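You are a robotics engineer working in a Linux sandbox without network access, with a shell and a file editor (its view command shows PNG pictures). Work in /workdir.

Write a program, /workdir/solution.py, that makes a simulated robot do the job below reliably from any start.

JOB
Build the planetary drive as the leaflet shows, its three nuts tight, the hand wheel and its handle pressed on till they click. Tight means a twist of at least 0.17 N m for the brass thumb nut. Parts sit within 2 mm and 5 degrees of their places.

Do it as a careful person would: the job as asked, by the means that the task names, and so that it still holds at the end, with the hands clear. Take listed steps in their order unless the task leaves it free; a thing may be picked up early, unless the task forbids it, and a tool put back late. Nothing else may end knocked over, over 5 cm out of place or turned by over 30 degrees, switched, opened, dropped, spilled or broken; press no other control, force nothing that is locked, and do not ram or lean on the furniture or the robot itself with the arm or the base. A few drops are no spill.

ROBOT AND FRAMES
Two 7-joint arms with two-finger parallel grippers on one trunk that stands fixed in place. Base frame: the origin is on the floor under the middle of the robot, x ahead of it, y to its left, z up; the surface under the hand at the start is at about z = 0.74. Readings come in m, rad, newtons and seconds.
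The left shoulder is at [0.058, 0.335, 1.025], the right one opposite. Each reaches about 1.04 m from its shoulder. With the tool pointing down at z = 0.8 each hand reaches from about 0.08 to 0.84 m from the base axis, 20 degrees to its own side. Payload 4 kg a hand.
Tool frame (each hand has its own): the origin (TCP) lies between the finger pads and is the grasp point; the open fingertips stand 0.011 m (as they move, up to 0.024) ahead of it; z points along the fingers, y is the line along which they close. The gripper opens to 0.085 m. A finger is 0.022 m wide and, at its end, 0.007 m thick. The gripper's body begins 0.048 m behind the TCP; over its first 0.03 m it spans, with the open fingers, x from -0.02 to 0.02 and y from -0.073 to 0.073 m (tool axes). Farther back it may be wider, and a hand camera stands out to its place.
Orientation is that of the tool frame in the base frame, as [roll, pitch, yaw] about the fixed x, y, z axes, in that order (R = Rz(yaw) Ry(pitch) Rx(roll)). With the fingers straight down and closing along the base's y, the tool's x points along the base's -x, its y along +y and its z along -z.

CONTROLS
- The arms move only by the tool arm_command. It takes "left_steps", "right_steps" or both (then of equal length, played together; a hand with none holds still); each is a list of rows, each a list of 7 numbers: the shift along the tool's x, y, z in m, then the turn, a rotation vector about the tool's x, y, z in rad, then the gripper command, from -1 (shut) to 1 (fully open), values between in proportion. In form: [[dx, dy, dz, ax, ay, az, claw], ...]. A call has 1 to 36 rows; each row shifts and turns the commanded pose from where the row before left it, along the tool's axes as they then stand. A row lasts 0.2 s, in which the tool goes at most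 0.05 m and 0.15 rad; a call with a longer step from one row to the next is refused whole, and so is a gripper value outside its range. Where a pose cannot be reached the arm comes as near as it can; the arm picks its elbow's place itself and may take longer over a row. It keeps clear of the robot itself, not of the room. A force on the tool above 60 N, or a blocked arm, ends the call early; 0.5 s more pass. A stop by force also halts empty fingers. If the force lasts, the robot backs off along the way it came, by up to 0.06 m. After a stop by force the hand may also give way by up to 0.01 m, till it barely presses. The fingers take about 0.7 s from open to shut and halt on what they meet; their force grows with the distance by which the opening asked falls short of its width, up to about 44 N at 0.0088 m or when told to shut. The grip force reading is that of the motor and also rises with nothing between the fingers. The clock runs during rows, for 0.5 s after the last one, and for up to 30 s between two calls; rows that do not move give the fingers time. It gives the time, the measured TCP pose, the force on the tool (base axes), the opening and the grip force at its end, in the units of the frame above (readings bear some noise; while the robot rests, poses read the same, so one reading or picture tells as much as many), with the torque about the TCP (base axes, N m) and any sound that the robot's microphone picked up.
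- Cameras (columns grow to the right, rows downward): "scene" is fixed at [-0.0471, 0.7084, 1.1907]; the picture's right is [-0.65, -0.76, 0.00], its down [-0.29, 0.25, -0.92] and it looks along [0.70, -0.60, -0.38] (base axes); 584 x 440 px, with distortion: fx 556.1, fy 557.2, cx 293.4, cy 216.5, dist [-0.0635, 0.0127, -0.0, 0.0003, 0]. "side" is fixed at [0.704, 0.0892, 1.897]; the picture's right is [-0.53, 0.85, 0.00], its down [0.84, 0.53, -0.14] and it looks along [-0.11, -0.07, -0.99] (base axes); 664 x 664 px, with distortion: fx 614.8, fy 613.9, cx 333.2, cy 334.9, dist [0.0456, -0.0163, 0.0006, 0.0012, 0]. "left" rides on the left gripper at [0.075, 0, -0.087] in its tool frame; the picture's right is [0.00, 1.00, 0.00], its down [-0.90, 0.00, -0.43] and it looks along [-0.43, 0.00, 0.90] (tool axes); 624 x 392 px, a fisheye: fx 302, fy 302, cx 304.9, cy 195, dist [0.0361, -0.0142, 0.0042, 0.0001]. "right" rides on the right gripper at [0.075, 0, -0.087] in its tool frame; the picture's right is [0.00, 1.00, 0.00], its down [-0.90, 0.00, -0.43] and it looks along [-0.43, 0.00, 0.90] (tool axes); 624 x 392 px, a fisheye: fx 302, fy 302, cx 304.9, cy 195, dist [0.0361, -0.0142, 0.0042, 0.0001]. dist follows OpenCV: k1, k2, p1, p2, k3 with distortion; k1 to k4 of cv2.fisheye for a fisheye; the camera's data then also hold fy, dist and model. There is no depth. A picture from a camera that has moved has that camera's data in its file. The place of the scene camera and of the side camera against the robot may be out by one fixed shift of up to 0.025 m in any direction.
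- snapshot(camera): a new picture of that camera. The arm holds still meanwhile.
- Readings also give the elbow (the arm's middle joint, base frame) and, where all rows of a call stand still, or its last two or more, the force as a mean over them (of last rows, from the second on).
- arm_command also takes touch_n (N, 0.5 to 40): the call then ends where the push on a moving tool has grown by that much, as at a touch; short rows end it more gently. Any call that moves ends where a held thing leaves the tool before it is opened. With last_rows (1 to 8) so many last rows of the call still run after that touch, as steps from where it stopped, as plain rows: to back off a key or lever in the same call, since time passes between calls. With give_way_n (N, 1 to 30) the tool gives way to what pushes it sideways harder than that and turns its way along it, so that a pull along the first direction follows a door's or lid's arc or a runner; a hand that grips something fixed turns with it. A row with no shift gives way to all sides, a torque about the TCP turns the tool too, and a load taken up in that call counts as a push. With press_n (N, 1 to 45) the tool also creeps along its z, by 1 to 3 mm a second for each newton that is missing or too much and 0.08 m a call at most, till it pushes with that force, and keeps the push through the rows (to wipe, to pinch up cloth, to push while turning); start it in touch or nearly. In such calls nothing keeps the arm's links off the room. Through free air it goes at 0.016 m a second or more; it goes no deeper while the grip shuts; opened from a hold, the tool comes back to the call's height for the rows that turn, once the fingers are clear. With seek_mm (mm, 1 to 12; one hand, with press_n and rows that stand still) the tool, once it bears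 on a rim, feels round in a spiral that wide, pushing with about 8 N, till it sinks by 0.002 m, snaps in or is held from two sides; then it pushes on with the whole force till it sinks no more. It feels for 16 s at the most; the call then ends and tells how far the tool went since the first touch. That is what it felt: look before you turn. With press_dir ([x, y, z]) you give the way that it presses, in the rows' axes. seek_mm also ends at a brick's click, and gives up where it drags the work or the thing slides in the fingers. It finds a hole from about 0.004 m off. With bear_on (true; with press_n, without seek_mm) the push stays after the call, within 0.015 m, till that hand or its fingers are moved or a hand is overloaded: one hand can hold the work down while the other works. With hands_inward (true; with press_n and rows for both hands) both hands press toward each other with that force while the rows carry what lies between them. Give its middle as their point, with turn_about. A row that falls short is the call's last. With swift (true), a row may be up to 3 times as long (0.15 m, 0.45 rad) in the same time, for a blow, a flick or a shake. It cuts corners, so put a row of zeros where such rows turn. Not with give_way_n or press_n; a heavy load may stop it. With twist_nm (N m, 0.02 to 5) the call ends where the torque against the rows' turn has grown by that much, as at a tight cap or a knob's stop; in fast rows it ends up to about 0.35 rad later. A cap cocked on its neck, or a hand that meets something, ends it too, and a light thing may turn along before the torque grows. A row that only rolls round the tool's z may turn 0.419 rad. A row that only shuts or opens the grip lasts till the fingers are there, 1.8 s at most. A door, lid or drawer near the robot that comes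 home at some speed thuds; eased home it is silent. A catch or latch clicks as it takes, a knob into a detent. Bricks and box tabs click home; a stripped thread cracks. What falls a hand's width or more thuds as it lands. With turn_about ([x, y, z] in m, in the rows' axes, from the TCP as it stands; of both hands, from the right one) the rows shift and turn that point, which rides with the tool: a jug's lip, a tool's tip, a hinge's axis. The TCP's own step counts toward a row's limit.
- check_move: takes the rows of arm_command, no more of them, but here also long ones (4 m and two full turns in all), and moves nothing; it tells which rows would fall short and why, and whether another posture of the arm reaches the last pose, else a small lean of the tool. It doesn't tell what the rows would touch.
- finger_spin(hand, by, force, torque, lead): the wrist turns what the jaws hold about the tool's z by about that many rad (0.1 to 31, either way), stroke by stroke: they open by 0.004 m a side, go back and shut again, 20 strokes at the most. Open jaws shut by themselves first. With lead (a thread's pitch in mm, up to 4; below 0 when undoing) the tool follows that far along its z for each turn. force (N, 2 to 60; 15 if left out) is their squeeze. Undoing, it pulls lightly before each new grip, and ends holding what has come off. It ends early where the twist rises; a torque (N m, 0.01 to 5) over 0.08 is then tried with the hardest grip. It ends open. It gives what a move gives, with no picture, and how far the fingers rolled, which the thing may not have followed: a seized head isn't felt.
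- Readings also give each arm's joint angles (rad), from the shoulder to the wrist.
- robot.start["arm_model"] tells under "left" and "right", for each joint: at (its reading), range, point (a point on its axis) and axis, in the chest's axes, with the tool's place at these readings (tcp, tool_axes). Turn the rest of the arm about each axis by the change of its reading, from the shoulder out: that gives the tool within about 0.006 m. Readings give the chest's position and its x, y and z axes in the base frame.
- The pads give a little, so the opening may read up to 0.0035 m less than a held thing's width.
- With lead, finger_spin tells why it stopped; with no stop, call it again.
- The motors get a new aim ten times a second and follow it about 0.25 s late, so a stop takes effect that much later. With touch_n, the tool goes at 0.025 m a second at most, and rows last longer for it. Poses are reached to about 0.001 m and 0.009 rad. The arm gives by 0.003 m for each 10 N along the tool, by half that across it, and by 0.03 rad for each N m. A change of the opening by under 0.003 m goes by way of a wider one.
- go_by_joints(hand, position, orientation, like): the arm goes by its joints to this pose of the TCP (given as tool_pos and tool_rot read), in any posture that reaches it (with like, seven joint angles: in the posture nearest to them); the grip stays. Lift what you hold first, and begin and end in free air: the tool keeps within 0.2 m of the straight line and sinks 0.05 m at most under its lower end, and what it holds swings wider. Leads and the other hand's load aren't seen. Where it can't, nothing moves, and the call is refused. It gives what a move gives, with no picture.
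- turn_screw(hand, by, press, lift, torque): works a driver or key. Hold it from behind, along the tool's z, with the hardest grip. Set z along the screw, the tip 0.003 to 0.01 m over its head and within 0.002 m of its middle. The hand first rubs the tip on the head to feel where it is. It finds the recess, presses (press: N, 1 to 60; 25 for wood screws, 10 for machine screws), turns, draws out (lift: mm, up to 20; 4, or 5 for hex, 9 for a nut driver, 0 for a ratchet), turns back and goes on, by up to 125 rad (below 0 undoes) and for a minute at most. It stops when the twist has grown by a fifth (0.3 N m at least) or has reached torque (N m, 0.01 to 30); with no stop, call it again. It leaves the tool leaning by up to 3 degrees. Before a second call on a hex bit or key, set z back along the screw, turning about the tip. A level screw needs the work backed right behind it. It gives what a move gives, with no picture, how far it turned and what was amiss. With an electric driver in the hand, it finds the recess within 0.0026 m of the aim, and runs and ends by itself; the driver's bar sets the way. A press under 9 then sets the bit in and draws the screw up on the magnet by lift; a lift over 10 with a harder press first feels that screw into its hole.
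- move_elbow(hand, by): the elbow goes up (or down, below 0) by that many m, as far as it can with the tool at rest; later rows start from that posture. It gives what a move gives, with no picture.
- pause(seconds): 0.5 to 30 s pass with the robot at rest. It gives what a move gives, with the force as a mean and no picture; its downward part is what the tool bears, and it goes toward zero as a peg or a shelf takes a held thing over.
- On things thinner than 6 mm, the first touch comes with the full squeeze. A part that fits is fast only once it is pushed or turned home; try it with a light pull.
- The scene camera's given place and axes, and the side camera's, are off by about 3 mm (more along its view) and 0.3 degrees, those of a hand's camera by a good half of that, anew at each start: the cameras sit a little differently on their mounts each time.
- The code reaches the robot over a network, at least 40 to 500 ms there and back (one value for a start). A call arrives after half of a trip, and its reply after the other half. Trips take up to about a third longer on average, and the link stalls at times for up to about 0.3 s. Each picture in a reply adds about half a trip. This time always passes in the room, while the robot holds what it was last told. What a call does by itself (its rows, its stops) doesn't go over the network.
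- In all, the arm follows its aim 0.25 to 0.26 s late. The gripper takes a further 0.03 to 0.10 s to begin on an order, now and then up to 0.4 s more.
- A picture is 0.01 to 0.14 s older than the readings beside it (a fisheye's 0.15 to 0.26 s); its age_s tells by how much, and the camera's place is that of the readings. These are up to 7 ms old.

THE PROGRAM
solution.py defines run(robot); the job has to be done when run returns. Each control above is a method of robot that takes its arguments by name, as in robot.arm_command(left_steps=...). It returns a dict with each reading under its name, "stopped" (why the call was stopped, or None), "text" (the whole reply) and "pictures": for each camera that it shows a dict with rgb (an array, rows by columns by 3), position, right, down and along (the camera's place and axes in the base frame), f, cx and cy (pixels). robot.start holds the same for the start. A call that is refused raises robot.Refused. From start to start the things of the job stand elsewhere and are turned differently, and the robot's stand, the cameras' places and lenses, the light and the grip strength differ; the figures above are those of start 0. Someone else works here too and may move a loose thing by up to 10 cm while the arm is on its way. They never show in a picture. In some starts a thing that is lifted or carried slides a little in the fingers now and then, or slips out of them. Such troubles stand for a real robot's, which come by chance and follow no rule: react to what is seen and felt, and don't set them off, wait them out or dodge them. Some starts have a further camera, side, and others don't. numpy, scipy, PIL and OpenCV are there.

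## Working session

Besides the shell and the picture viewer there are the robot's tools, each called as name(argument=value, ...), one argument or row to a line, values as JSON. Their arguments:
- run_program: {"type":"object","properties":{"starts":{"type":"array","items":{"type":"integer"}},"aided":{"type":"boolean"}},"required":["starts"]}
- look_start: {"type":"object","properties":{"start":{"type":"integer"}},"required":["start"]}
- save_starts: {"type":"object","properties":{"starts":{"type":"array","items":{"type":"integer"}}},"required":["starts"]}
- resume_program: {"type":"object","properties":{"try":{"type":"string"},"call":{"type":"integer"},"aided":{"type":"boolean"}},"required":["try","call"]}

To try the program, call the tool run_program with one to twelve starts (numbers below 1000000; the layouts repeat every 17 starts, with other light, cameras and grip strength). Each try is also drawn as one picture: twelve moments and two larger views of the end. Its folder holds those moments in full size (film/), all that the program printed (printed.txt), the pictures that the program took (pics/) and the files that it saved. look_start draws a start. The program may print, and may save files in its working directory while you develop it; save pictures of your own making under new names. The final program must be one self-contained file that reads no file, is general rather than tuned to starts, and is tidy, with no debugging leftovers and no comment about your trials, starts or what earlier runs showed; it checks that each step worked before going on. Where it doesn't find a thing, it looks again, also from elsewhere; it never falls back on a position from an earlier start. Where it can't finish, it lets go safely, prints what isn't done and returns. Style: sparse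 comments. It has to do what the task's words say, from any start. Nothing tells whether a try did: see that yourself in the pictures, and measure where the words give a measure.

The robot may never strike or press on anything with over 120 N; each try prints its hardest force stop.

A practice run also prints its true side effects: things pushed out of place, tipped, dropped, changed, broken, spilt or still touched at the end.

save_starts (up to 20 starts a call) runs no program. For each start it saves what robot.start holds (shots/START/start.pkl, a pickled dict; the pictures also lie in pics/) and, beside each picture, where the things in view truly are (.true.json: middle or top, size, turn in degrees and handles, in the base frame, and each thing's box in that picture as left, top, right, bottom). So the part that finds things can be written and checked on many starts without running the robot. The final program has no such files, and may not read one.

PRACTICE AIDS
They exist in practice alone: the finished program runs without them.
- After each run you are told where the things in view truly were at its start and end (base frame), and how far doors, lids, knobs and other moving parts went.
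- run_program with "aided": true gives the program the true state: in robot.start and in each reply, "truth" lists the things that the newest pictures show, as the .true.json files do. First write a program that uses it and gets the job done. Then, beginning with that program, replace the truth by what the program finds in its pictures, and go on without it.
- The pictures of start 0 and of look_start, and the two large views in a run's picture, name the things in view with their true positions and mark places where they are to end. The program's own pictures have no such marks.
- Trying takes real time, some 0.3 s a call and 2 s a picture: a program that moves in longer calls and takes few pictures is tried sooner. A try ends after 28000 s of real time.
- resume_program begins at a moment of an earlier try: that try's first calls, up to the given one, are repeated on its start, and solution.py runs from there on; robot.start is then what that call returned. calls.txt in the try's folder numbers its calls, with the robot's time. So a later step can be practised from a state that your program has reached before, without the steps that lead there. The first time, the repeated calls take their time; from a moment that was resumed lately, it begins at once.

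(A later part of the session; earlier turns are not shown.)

```bash
cd /workdir; ls; wc -l src/*.py; cat src/f_arm.py
```

```text
bak
dev
pics
runs
shots
solution.py
src
start0
   94 src/a_core.py
  109 src/b_shapes.py
   52 src/c_parts.py
  167 src/d_vision.py
  352 src/e_find.py
  205 src/f_arm.py
  252 src/g_plan.py
  185 src/h_bench.py
  177 src/i_hand.py
  363 src/j_job.py
 1956 total
# ---------------------------------------------------------------- arms

REACH, UPPER_ARM, FOREARM, WRIST = 729.0, 420.8, 314.4, 309.5
POSTURE = [0.0, 0.4, -0.6, 1.45, 0.2, 1.4, 2.5]
MOUNT = frame([75.2, 0.0, -87.4], rot([0.0, -0.4446, 0.0]) @ rot_z(np.pi / 2))
# Rear box, camera, its stick, body, wrist camera and wrist, in the tool frame.
BODY = np.array([[[-65, -16, -125], [-20, 16, -81]], [[62, -16, -120], [99, 16, -82]], [[30, -6, -130], [70, 6, -102]],
                 [[-41, -41, -150], [41, 41, -98]], [[25, -48, -180], [80, 48, -138]], [[-48, -48, -360], [48, 48, -140]]])


class Trouble(Exception):
    """A step did not work out; it may be tried again."""


def tool_frame(position, yaw=0.0, pitch=0.0):
    """Fingers down, turned by yaw; a positive pitch swings them away from the camera's side."""
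    return frame(position, rot_z(yaw) @ rot([0.0, -pitch, 0.0]) @ DOWN)


def hand_boxes(opening):
    return np.vstack([finger_boxes(opening), BODY])


def hand_corners(T, opening):
    boxes = hand_boxes(opening)
    return apply(T, np.vstack([np.c_[boxes[:, i, 0], boxes[:, j, 1], boxes[:, 1, 2]] for i in (0, 1) for j in (0, 1)]))


def clearance(T, opening, points):
    """The gap between the hand at T and the nearest of the points, 30 at most."""
    p = apply(inverse(T), points)
    p = p[(np.abs(p[:, :2]) < 130).all(1) & (p[:, 2] < 55)]
    gap = 30.0
    for low, high in hand_boxes(opening):
        near = p[p[:, 2] < high[2] + gap]
        if len(near):
            gap = min(gap, np.sqrt((np.maximum(np.maximum(low - near, near - high), 0) ** 2).sum(1).min()))
    return gap


class Arm:
    def __init__(self, robot, side):
        self.robot, self.side = robot, side
        self.sign = 1 if side == 'left' else -1
        self.shoulder = 1000 * np.add(robot.start['chest position'], robot.start['arm_model'][side]['point'][1])
        self.mount = MOUNT
        self.read(robot.start)
        self.aim, self.asked = self.tool, min(self.opening, 85.0)
        self.held, self.hold = None, None

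    def read(self, reply):
        self.reply = reply
        self.tool = frame(1000 * np.array(reply[self.side + '_tool_pos']),
                          Rotation.from_euler('xyz', reply[self.side + '_tool_rot']).as_matrix())
        self.opening = 1000 * reply[self.side + '_grip_width']
        self.squeeze = reply[self.side + '_grip_force']
        return reply

    def bearing(self, position):
        return np.arctan2(position[1] - self.shoulder[1], position[0] - self.shoulder[0])

    def yaw_and_lean(self, T):
        """The yaw is unwrapped to the range that the wrist can turn through."""
        axis = np.array([T[1, 2], -T[0, 2], 0.0])
        lean = axis * np.arccos(np.clip(-T[2, 2], -1, 1)) / (np.linalg.norm(axis) + 1e-12)
        middle = self.bearing(T[:3, 3]) + 2.65 * self.sign
        return middle + wrap(yaw_of(rot(-lean) @ T[:3, :3] @ DOWN) - middle), lean

    def wound(self, T):
        """How far the wrist is turned from the end of its range that points the tool straight ahead."""
        return self.sign * (self.yaw_and_lean(T)[0] - self.bearing(T[:3, 3]))

    def facing(self, place, wound, pitch=0.0):
        return tool_frame(place, self.bearing(place) + self.sign * wound, pitch)

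    def stretch(self, T):
        return np.linalg.norm(T[:3, 3] - WRIST * T[:3, 2] - self.shoulder)

    def reaches(self, T):
        """Whether T is in reach with the elbow up and the wrist neither straight nor at a stop."""
        span = T[:3, 3] - WRIST * T[:3, 2] - self.shoulder
        length = np.linalg.norm(span)
        if length > REACH or self.sign * T[1, 3] < -260:
            return False
        side = np.array([-span[1], span[0], 0.0]) / np.hypot(*span[:2])
        dip = np.arccos(np.clip((length ** 2 + FOREARM ** 2 - UPPER_ARM ** 2) / (2 * length * FOREARM), -1, 1))
        sideways = side @ T[:3, 2]
        bend = np.arctan2(np.cross(side, span) @ T[:3, 2], span @ T[:3, 2]) - dip
        return 0.05 < bend < 1.95 and abs(self.wound(T) - 2.65) < 2.6 - 0.6 * abs(sideways)

    def can_follow(self, *path):
        poses = [self.aim] + [T for A, B in zip((self.aim, *path), path) for T in self.between(A, B, 120, 0.5)]
        rows = [self.row(inverse(A) @ B) for A, B in zip(poses, poses[1:])]
        return 'fall short' not in self.robot.check_move(**{self.side + '_steps': rows})['text']

    def leaned(self, T):
        """T, leaning toward the shoulder as far as it takes to be in reach."""
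        if self.stretch(T) <= REACH + 1:
            return T
        axis = np.cross(T[:3, 2], T[:3, 3] - self.shoulder)
        step = rot(0.004 * axis / np.linalg.norm(axis))
        for _ in range(250):
            if self.stretch(T) <= REACH + 1:
                break
            T = frame(T[:3, 3], step @ T[:3, :3])
        return T

    def between(self, A, B, stride, twist):
        """Poses from A (left out) to B, at most `stride` mm and `twist` rad apart."""
        (yaw_a, lean_a), (yaw_b, lean_b) = self.yaw_and_lean(A), self.yaw_and_lean(B)
        shift, turn = B[:3, 3] - A[:3, 3], abs(yaw_b - yaw_a) + np.linalg.norm(lean_b - lean_a)
        count = int(np.ceil(max(np.linalg.norm(shift) / stride, turn / twist, 0.5)))
        return [frame(A[:3, 3] + s * shift, rot(lean_a + s * (lean_b - lean_a)) @ rot_z(yaw_a + s * (yaw_b - yaw_a)) @ DOWN)
                for s in np.arange(1, count + 1) / count]

    def row(self, step=np.eye(4)):
        return [*map(float, step[:3, 3] / 1000), *map(float, rotvec(step[:3, :3])), self.asked / 42.5 - 1]

    def rows(self, path, speed, start=None):
        rows, at = [], self.aim if start is None else start
        poses = [T for A, B in zip((at, *path), path) for T in self.between(A, B, 0.05 * speed, 0.0365)]
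        for T, following in zip(poses, poses[1:] + [None]):
            step = None if following is None else inverse(at) @ following
            if step is None or np.linalg.norm(step[:3, 3]) > 0.205 * speed or np.linalg.norm(rotvec(step[:3, :3])) > 0.148:
                rows.append(self.row(inverse(at) @ T))
                at = T
        return rows

    def send(self, rows, **options):
        """Plays the rows and keeps track of the commanded pose. False where the call was stopped."""
        for first in range(0, len(rows), 36):
            batch = rows[first:first + 36]
            self.read(self.robot.arm_command(**{self.side + '_steps': batch}, **options))
            for r in batch:
                self.aim = self.aim @ frame(1000 * np.array(r[:3]), rot(r[3:6]))
            stopped = self.reply['stopped'] or 'out of reach' in self.reply['text']
            if stopped or 'press_n' in options:
                self.aim = self.tool
            if stopped:
                return False
        return True

    def move(self, *path, speed=240.0, opening=None, rest=0, **options):
        if opening is not None:
            self.asked = opening
        return self.send(self.rows(path, speed) + [self.row()] * rest, **options)

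    def turn(self, grasp, angle, lead=0.0, **options):
        """Turns clockwise about the axis of a part that is in this grasp, sinking by `lead` for each turn."""
        rolls = np.allclose(grasp[:2, 2:], 0)
        count = int(np.ceil(abs(angle) / (0.41 if rolls else 0.145)))
        step = upright(0, 0, -lead * angle / (2 * np.pi * count), -angle / count)
        return self.send([self.row(inverse(grasp) @ step @ grasp)] * count, **options)

    def trim(self):
        """Touches leave the commanded pose off the aim that is kept here; in free air the reading shows by how much."""
        if np.linalg.norm((self.tool - self.aim)[:3, 3]) > 3:
            self.send([self.row()] * 3)
        off = self.tool[:3, 3] - self.aim[:3, 3]
        self.aim = shifted(self.aim, off - np.clip(off / 2, -0.6, 0.6))

    def untangle(self):
        """The planning takes shoulder and wrist to be bent the usual way; this brings back an arm that is not."""
        angles = self.reply[self.side + '_joint angles']
        if self.held or abs(angles[0]) < 1.8 and abs(angles[4]) < 2.2:
            return
        self.move(self.leaned(shifted(self.aim, max(1000 - self.aim[2, 3], 0) * UP)))
        for x, y in ((0.45, 0.28), (0.42, 0.2), (0.36, 0.34)):
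            with suppress(self.robot.Refused):
                self.read(self.robot.go_by_joints(hand=self.side, position=[x, y * self.sign, 1.08],
                                                  orientation=[np.pi, 0.0, np.pi], like=POSTURE))
                self.aim = self.tool
                return

    def stopped_by(self, words):
        return words in (self.reply['stopped'] or '')

    def was_stopped(self):
        return Trouble(f'the {self.side} hand was stopped: {self.reply["stopped"] or "out of reach"}')

    def has_lost(self):
        return self.held is not None and (self.opening < self.held.width - 5 or self.stopped_by('left the tool'))

    def heard(self, *sounds):
        return any(line.startswith('heard') and s in line for line in self.reply['text'].splitlines() for s in sounds)

    def grip(self, opening):
        self.asked = opening
        self.send([self.row()])

    def settle(self, T, tolerance, tries=5, points=((0, 0, 24),), height=2.5):
        """Corrects the aim till the points (tool frame) are at their places at T."""
        for _ in range(tries):
            miss = np.linalg.norm((apply(T, points) - apply(self.tool, points)) * [1, 1, tolerance / height], axis=1).max()
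            if not tolerance <= miss <= 8:
                return
            self.move(T @ inverse(self.tool) @ self.aim)

    def view(self, reply):
        return View(reply['pictures'][self.side], self.tool, self.mount, self.opening)

    def look(self):
        return self.view(self.robot.snapshot(camera=self.side))
```

```bash
cd /workdir; cat src/h_bench.py src/g_plan.py
```

```text
# ---------------------------------------------------------------- the bench and what lies on it

STOCK = {'ring': 2, 'bridge': 1, 'sun carrier': 1, 'planet': 6, 'sun': 1, 'handle': 1, 'nut': 3, 'wheel': 1,
         'pulley carrier': 1, 'bearing': 2}
FARTHEST = 1005.0


class Bench:
    """Both arms and what they have seen."""

    def __init__(self, robot):
        self.robot = robot
        self.arms = [Arm(robot, 'left'), Arm(robot, 'right')]
        self.active = None
        self.base = self.leaflet = self.border = None
        self.loose, self.built = [], []
        self.clutter = np.zeros((0, 3))

    def obstacles(self, *without):
        parts = [p for p in [self.base] + self.built + self.loose if p and p not in without]
        sheet = [] if self.leaflet is None else [apply(self.leaflet, Sheet().hull)]
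        return np.vstack([apply(p.pose, p.shape.hull) for p in parts] + sheet + [self.clutter])

    def missing(self):
        known = [p.kind for p in self.loose + self.built]
        return [kind for kind, count in STOCK.items() for _ in range(count - known.count(kind))]

    def neighbours(self, part):
        return [(p.shape, p.pose) for p in [self.base] + self.built + self.loose
                if p is not part and apart(p.place, part.place) < p.shape.radius + part.shape.radius + 60]

    def travel(self, arm, T, opening=None, rest=1):
        if self.active is not arm:
            for other in self.arms:
                if other is not arm:
                    self.park(other)
            self.active = arm
        self.go(arm, T, opening, rest)

    def go(self, arm, T, opening=None, rest=1):
        arm.untangle()
        T = arm.leaned(T)
        if opening is not None:
            arm.asked = opening
        for _ in range(2):
            path, speed = route(arm, T, self.obstacles(arm.held)), 150 if arm.held else 240
            rows = arm.rows(path, speed)
            if path[-1][2, 3] > T[2, 3] + 0.01:
                rows += [arm.row()] + arm.rows([T], speed, path[-1])
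            if not arm.send(rows + [arm.row()] * rest):
                raise arm.was_stopped()
            arm.trim()
            if np.linalg.norm(arm.tool[:3, 3] - T[:3, 3]) < 6:
                return
        raise Trouble(f'the {arm.side} hand fell short')

    def park(self, arm):
        place = np.array([300, 480 * arm.sign, 1000])
        if np.linalg.norm(arm.aim[:3, 3] - place) > 20:
            self.go(arm, arm.facing(place, np.clip(arm.wound(arm.aim), 0.5, 4.0)), rest=0)

    def clear_above(self, arm, T, gap):
        """The lowest pose over T that leaves the open hand this gap."""
        points = self.obstacles()
        for up in range(0, 300, 10):
            above = arm.leaned(shifted(T, up * UP))
            if clearance(above, 85, points) > gap and hand_corners(above, 85)[:, 2].min() > TABLE + gap:
                return above
        raise Trouble('no room for the hand')

    def look_from(self, arm, place, wound=0.1, pitch=0.0):
        self.travel(arm, self.clear_above(arm, arm.facing(place, wound, pitch), 25), opening=85)
        return arm.look()

    def circle(self, place, height, arm=None):
        """Pictures of a place from four sides."""
        arm = arm or min(self.arms, key=lambda a: max(apart(place, a.shoulder), 660) - 40 * (a is self.active))
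        over = np.array([*place[:2], TABLE + height])
        over -= polar(np.clip(apart(over, arm.shoulder) - 690, 0, 0.4 * height), arm.bearing(over))
        wounds = (0.1, 1.6, 3.1, 4.6)
        return [self.look_from(arm, over, wound) for wound in (wounds if arm.wound(arm.aim) < 2.5 else wounds[::-1])]

    def sweep(self, arm, shift=0.0):
        """Pictures of the table on this arm's side."""
        x, y = self.base.place[:2]
        y += 250 * arm.sign + shift
        return [self.look_from(arm, [x + ahead, y, TABLE + up - abs(shift)], pitch=pitch)
                for ahead, up, pitch in ((-250, 220, 0.0), (-90, 225, 0.1), (50, 240, 0.4), (180, 240, 0.35))]

    def survey(self):
        views = [[arm.view(self.robot.start)] if arm.side in self.robot.start['pictures'] else [] for arm in self.arms]
        for place in ([450, 130, 1020], [480, 0, 960], [520, 200, 980], [500, -150, 980]):
            views[0].append(self.look_from(self.arms[0], np.array(place, float), pitch=0.2))
            found = Chart(sum(views, []), (350, -400), (900, 450)).find('base', 1, least=0.22)
            if found:
                break
        else:
            raise Trouble('the base was not found')
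        self.base = Part('base', upright(*found[0][:3, 3], wrap(yaw_of(found[0]), THIRD)))
        for arm, group in zip(self.arms, views):
            group += self.sweep(arm) + self.circle(self.base.place, 150, arm)
        self.base.pose, mounts, score = calibrate([g[-8:] for g in views], self.base.pose)
        log('base', np.round(self.base.place, 2), yaw_of(self.base.pose), score)
        if score < 0.3:
            raise Trouble('the base does not look as it should')
        for arm, group, mount in zip(self.arms, views, mounts):
            arm.mount = mount
            log(np.round(mount[:3, 3] - MOUNT[:3, 3], 2), np.round(1000 * rotvec(mount[:3, :3] @ MOUNT[:3, :3].T), 1))
            for view in group:
                view.mount = mount
        views = sum(views, [])
        self.leaflet = find_leaflet(views, self.base.pose)
        self.take_stock(views)

    def chart(self, views, centre=None, radius=None):
        """The table, or what lies within `radius` of `centre`, with the places of all known things closed."""
        low, high = self.base.place[:2] + [-385, -620], self.base.place[:2] + [400, 550]
        if centre is not None:
            low, high = centre[:2] - radius, centre[:2] + radius
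        chart = Chart(views, low, high)
        chart.close(self.obstacles(), 7)
        chart.open &= chart.points[..., 0] < FARTHEST
        return chart

    def take_stock(self, views):
        chart = self.chart(views)
        self.border = chart.border()
        for kind, count in STOCK.items():
            self.loose += [Part(kind, T) for T in chart.find(kind, count, self.border)]
        if self.border is not None:
            foreign = chart.open & (chart.points[..., 1] < self.border - 25) & (chart.blend('clutter') > 0.5)
            self.clutter = chart.points[foreign][::2] + 35 * UP

    def sight(self, part, views, any_turn=False):
        """Brings a standing part's pose up to date. False where it is not there."""
        views = clearest(views, part.place + polar(part.shape.radius, np.arange(6)))
        pose, score = locate(part.kind, views, part.pose, 9, self.neighbours(part), any_turn or PERIOD[part.kind] == TOOTH)
        match = colour_match(part.kind, views, pose)
        log(f'  seen {part.kind} {np.round(pose[:3, 3] - part.place, 1)} score {score:.2f} colour {match:.2f}')
        if score * match > 0.3:
            part.pose = pose
        return score * match > 0.3

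    def trace(self, kind, views, centre, radius):
        """Looks for a missing part that may lie any way up, and takes a closer look at what it finds."""
        known = [(p.kind, p.pose) for p in [self.base] + self.built + self.loose]
        pose, score = find_stray(kind, views, known, centre, radius)
        if score > 0.1:
            part = Part(kind, pose)
            close = self.circle(part.middle, part.middle[2] - TABLE + 65 + part.shape.radius)
            pose, score = find_stray(kind, close, known, part.middle, part.shape.radius + 35)
            if score < 0.3:
                pose, score = part.pose, fit_freely(kind, views + close, part.pose, self.neighbours(part))[1]
            views = views + close
        log(f'  traced {kind} score {score:.2f}', pose is not None and f'at {np.round(pose[:3, 3], 1)} tilt {np.degrees(tilt_of(pose)):.0f}')
        if score < 0.3:
            return False
        part = Part(kind, pose)
        if tilt_of(pose) < 0.12 and abs(pose[2, 3] - TABLE) < 3:
            part.pose = upright(*pose[:2, 3], TABLE, yaw_of(pose))
            self.sight(part, views, any_turn=True)
        self.loose.append(part)
        return True

    def look_round(self, views, centre, radius=140):
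        """Checks the loose parts round `centre` and looks there for those that are missing."""
        for part in [p for p in self.loose if apart(p.place, centre) < radius + p.shape.radius]:
            if not (part.standing and self.sight(part, views)):
                self.loose.remove(part)
        for kind in self.missing():
            if not self.trace(kind, views, centre, radius):
                chart = self.chart(views, centre, radius + 40)
                self.loose += [Part(kind, T) for T in chart.find(kind, 1, self.border, 0.45)]

    def comb(self, shift):
        """Looks all over the table for the missing parts."""
        arms = sorted(self.arms, key=lambda arm: arm is not self.active)
        chart = self.chart([view for arm in arms for view in self.sweep(arm, shift)])
        for kind in self.missing():
            places = [T[:3, 3] for T in chart.find(kind, 1, self.border)] + list(chart.peaks(kind))
            for place in [p for p in places if self.border is None or p[1] > self.border - 120][:3]:
                if kind in self.missing():
                    self.look_round(self.circle(place, 170), place, 70)


# ---------------------------------------------------------------- planning

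ROUND = tuple(np.arange(24) * np.pi / 12)
# Where the fingertips go on each part: (point, yaws of the tool there) pairs, and the width that they meet.
GRIPS = {
    'bearing': ([((0, 0, 3.5), ROUND)], 26),
    'pulley carrier': ([((0, 0, 22), ROUND)], 10),
    'ring': ([(polar(STUD_CIRCLE, a) + 12 * UP, (a - np.pi / 2, a + np.pi / 2)) for a in SPOKES], 18),
    'planet': ([((0, 0, 11.3), ROUND)], 16),
    'sun carrier': ([((0, 0, 28), ROUND)], 10),
    'sun': ([((0, 0, 27), ROUND)], 10),
    'bridge': ([(polar(29, a) + 8 * UP, (a, a + np.pi)) for a in SPOKES], 10),
    'nut': ([((0, 0, 7.5), ROUND)], 24),
    'wheel': ([((0, 0, 3), ROUND)], 54),
    'handle': ([((0, 0, 12), ROUND)], 19),
}
# Where a fallen part can be taken across: (point, axis that the fingers close square to, width).
WAISTS = {
    'bearing': [(3.9 * UP, UP, 26)],
    'pulley carrier': [(7 * UP, UP, 39), (27 * UP, UP, 10)],
    'ring': [(polar(STUD_CIRCLE, a) + 17 * UP, UP, 18) for a in SPOKES],
    'planet': [(5.2 * UP, UP, 33), (14.5 * UP, UP, 16)],
    'sun carrier': [(5.2 * UP, UP, 33), (33 * UP, UP, 10)],
    'sun': [(5.2 * UP, UP, 33), (19 * UP, UP, 20), (33 * UP, UP, 10)],
    'bridge': [(polar(33, a) + 5 * UP, polar(1, a), 14) for a in SPOKES],
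    'nut': [(10 * UP, UP, 24)],
    'wheel': [(6 * UP, UP, 54)],
    'handle': [(16 * UP, UP, 19)],
}
SPARE = 9.0
SLIGHT = np.radians([0, 3, 6, 9, 12])
STEEP = np.radians([0, 6, 12, 18, 24, 30, 36, 42, 48])


class Part:
    def __init__(self, kind, pose):
        self.kind, self.pose, self.shape = kind, pose, SHAPES[kind]
        self.width = GRIPS[kind][1] if kind in GRIPS else None

    @property
    def place(self):
        return self.pose[:3, 3]

    @property
    def middle(self):
        return apply(self.pose, self.shape.middle)

    @property
    def standing(self):
        return tilt_of(self.pose) < 0.01 and abs(self.place[2] - TABLE) < 0.1


def grasp_at(point, yaw, pitch, width):
    """The tool's frame with its fingertips at a point. A leaning pad keeps its lower corner at that level."""
    corner = np.sign(pitch) * min(11, 2 / (abs(np.sin(pitch)) + 1e-6))
    T = tool_frame(point + UP * corner * np.sin(pitch), yaw, pitch)
    return T @ frame([corner - 11 * np.sign(pitch), 0, -fingertip(width)])


def grasps(kind, leans):
    places, width = GRIPS[kind]
    return [grasp_at(point, yaw, pitch, width) for point, yaws in places for yaw in yaws for pitch in {*leans, *-leans}]


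def waist_grips(part):
    """(cost, tool pose, width) for each way of taking a fallen part with the fingers closing level."""
    for point, axis, width in WAISTS[part.kind]:
        point, axis = apply(part.pose, point), part.pose[:3, :3] @ axis
        for yaw in ROUND if abs(axis[2]) > 0.98 else np.arctan2(axis[1], axis[0]) + np.array([0, np.pi]):
            for pitch in np.radians(np.arange(-60, 49, 6)):
                for across, deep in ((0, 6), (0, 3.5), (4, 3.5), (7, 3), (8, 2)):
                    T = tool_frame(point, yaw, pitch) @ frame([-across * np.sign(pitch), 0, deep - fingertip(width)])
                    if hand_corners(T, width)[:, 2].min() > TABLE + 1:
                        yield 0.1 * across - 0.1 * deep + 3 * pitch ** 2, T, width


def upright_pitch(hold):
    """The tool's pitch at which a part held so is upright."""
    return np.arctan2(-hold[0, 2], -hold[2, 2])


def resting(part, hold, pitch):
    """The tool's frame when, at this pitch, it has lowered the part onto the origin as far as the fingers let it."""
    T = tool_frame([0, 0, 0], 0, pitch)
    low = min(apply(T @ hold, part.shape.skin)[:, 2].min(), hand_corners(T, part.width)[:, 2].min() - 1)
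    return shifted(T, -np.r_[apply(T @ hold, part.shape.middle)[:2], low])


def alike(kind, T):
    """The poses in which a part sits the same as at T."""
    period = PERIOD[kind] or np.pi / 12
    return [T @ upright(0, 0, 0, turn) for turn in np.arange(0, 2 * np.pi - 0.01, period)]


def crowding(T, opening, points):
    """Cost of the hand's nearness to the points and the table."""
    corners = hand_corners(T, opening)
    if corners[apply(inverse(T), corners)[:, 2] < -5, 2].min() < TABLE + 10:
        return np.inf
    gap = clearance(T, opening, points)
    if gap < 1:
        return np.inf
    if gap < 15:
        gap = clearance(T, opening, points - 5 * UP)
    return 0.25 * max(7 - gap, 0) ** 2 + 0.03 * max(15 - gap, 0)


def turning(arm, A, B):
    return 0.4 * abs(arm.yaw_and_lean(A)[0] - arm.yaw_and_lean(B)[0])


def leaning(T):
    return 15 * np.arccos(np.clip(-T[2, 2], -1, 1))


def cheapest(options, extra):
    """The (cost, option) with the least cost once extra(option), which is dear to work out, is added."""
    best = np.inf, None
    for cost, option in sorted(options, key=lambda o: o[0]):
        if cost >= best[0]:
            break
        cost += extra(option, best[0] - cost)
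        if cost < best[0]:
            best = cost, option
    return best


class Target:
    """Equally good poses for a part, each to be reached from `rise` above and with room to turn it by `turn`.

    A part tips more easily about the fingers' closing line than across it, so that line had best run along `across`."""

    def __init__(self, width, goals, rise, points, turn=0.0, across=np.zeros(3)):
        self.across = across
        self.opening, self.goals, self.rise, self.known = width + 6, goals, rise, {}
        self.turned = upright(0, 0, 0, -turn)
        self.points = points[np.linalg.norm(points[:, :2] - goals[0][:2, 3], axis=1) < 300]

    def crowding(self, T):
        key = tuple(np.rint(T[:3] * [50, 50, 50, 1]).ravel())
            self.known[key] = crowding(T, self.opening, self.points)

    def best(self, arm, grasp, start):
        """(cost, goal) for a hand that comes from `start` and has the part in this grasp."""
        options = [(turning(arm, start, goal @ grasp) + 3 * (self.across @ goal[:3, :3] @ grasp[:3, 0]) ** 2, goal)
                   for goal in self.goals
                   if arm.stretch(shifted(goal @ grasp, self.rise * UP)) <= REACH + 2
                   and arm.reaches(goal @ grasp) and arm.reaches(goal @ self.turned @ grasp)]
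        return cheapest(options, lambda goal, _: self.crowding(goal @ grasp))


def best_grasp(arms, part, leans, points, onward):
    """The (cost, (arm, grasp)) for taking a part; onward(arm, grasp) is the cost of what follows."""
    own = part.shape.hull[::2]
    points = points[np.linalg.norm(points[:, :2] - part.place[:2], axis=1) < 330]
    options = [(leaning(H) + turning(arm, arm.aim, part.pose @ H) + penalty, (arm, H))
               for H in grasps(part.kind, leans) for arm, penalty in arms if arm.reaches(part.pose @ H)]

    def extra(option, budget):
        arm, H = option
        cost = onward(arm, H)
        if cost >= budget or clearance(H, part.width + SPARE, own) < 0.3:
            return np.inf
        return cost + crowding(part.pose @ H, part.width + SPARE, points)

    return cheapest(options, extra)


def best_waist_grip(arms, part, points):
    """The (cost, (arm, tool pose, width, shift to come from)) for turning a fallen part as near to upright as may be."""
    points = points[np.linalg.norm(points[:, :2] - part.place[:2], axis=1) < 400]
    everything = np.vstack([points, apply(part.pose, part.shape.skin)])
    options = []
    for cost, T, width in waist_grips(part):
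        hold = inverse(T) @ part.pose
        needed = upright_pitch(hold)
        pitch = np.clip(needed, -1.0, 0.73)
        cost += 3 * pitch ** 2 + 20 * abs(needed - pitch) + 30 * hold[1, 2] ** 2
        options += [(cost + penalty + dearer, (arm, T, width, 26 * way))
                    for arm, penalty in arms for way, dearer in ((UP, 0), (-T[:3, 2], 0.5))]

    def extra(option, budget):
        arm, T, width, lead = option
        if not arm.reaches(T):
            return np.inf
        cost = turning(arm, arm.aim, T) + crowding(T, width + SPARE, points)
        way = (0 * lead, lead / 4, lead / 2, lead, lead + 15 * UP)
        if cost >= budget or any(clearance(shifted(T, by), width + SPARE, everything) < 0.7 for by in way):
            return np.inf
        return cost if arm.can_follow(arm.leaned(shifted(T, lead + 80 * UP)), T) else np.inf

    return cheapest(options, extra)


class Relief:
    """Heights of the points' surroundings, widened by a margin."""
    CELL, CORNER = 4.0, np.array([-200.0, -1000.0])

    def __init__(self, points, margin):
        self.heights = np.full((400, 500), TABLE, np.float32)
        np.maximum.at(self.heights, self.cells(points), points[:, 2])
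        size = 2 * int(margin / self.CELL) + 1
        self.heights = cv2.dilate(self.heights, cv2.getStructuringElement(cv2.MORPH_ELLIPSE, (size, size)))

    def cells(self, points):
        return tuple(np.clip(np.rint((points[:, :2] - self.CORNER) / self.CELL).astype(int), 0, [399, 499]).T)

    def depth(self, points):
        """How far the points would have to rise to be above it."""
        return (self.heights[self.cells(points)] - points[:, 2]).max()


def hand_points(opening):
    points = []
    for low, high in hand_boxes(opening):
        lines = [np.linspace(a, b, int((b - a) / 12) + 2) for a, b in zip(low, high)]
        grid = np.stack(np.meshgrid(*lines), -1).reshape(-1, 3)
        points.append(grid[((grid == low) | (grid == high)).any(1)])
    return np.vstack(points)


def route(arm, goal, points):
    """Poses from the arm's aim to over `goal` that keep the hand and its load clear. A load is carried low."""
    relief = Relief(points, 20)
    body = np.vstack([hand_points(w) for w in {round(arm.opening), round(arm.opening if arm.held else arm.asked)}])
    if arm.held:
        body = np.vstack([body, apply(arm.hold, arm.held.shape.skin[::len(arm.held.shape.skin) // 400 + 1])])

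    def lifted(T, z):
        return arm.leaned(frame([*T[:2, 3], z], T[:3, :3]))

    def profile(corners):
        poses = corners[:1] + [T for A, B in zip(corners, corners[1:]) for T in arm.between(A, B, 10, 0.045)]
        z = np.array([T[2, 3] for T in poses])
        if arm.held:
            z[1:-1] = z.min()
        slope = 12 * np.abs(np.subtract.outer(*[np.arange(len(z))] * 2))
        for _ in range(3):
            z = z + [max(relief.depth(apply(lifted(T, h), body)) + 15, 0) for T, h in zip(poses, z)]
            z = (grey_closing(z, 11, mode='nearest') - slope).max(1)
        cost = len(z) + 0.5 * np.sum(z > TABLE + 190) + np.abs(np.diff(z)).sum() / 15
        return cost, [lifted(T, h) for T, h in zip(poses, z)]

    ways = [[arm.aim, goal]]
    x = min(arm.aim[0, 3], goal[0, 3], 740)
    if max(arm.aim[0, 3], goal[0, 3]) > 780:
        ways.append([arm.aim] + [shifted(T, [x - T[0, 3], 0, 0]) for T in ways[0] if T[0, 3] > x] + [goal])
    return min(map(profile, ways), key=lambda way: way[0])[1]
```

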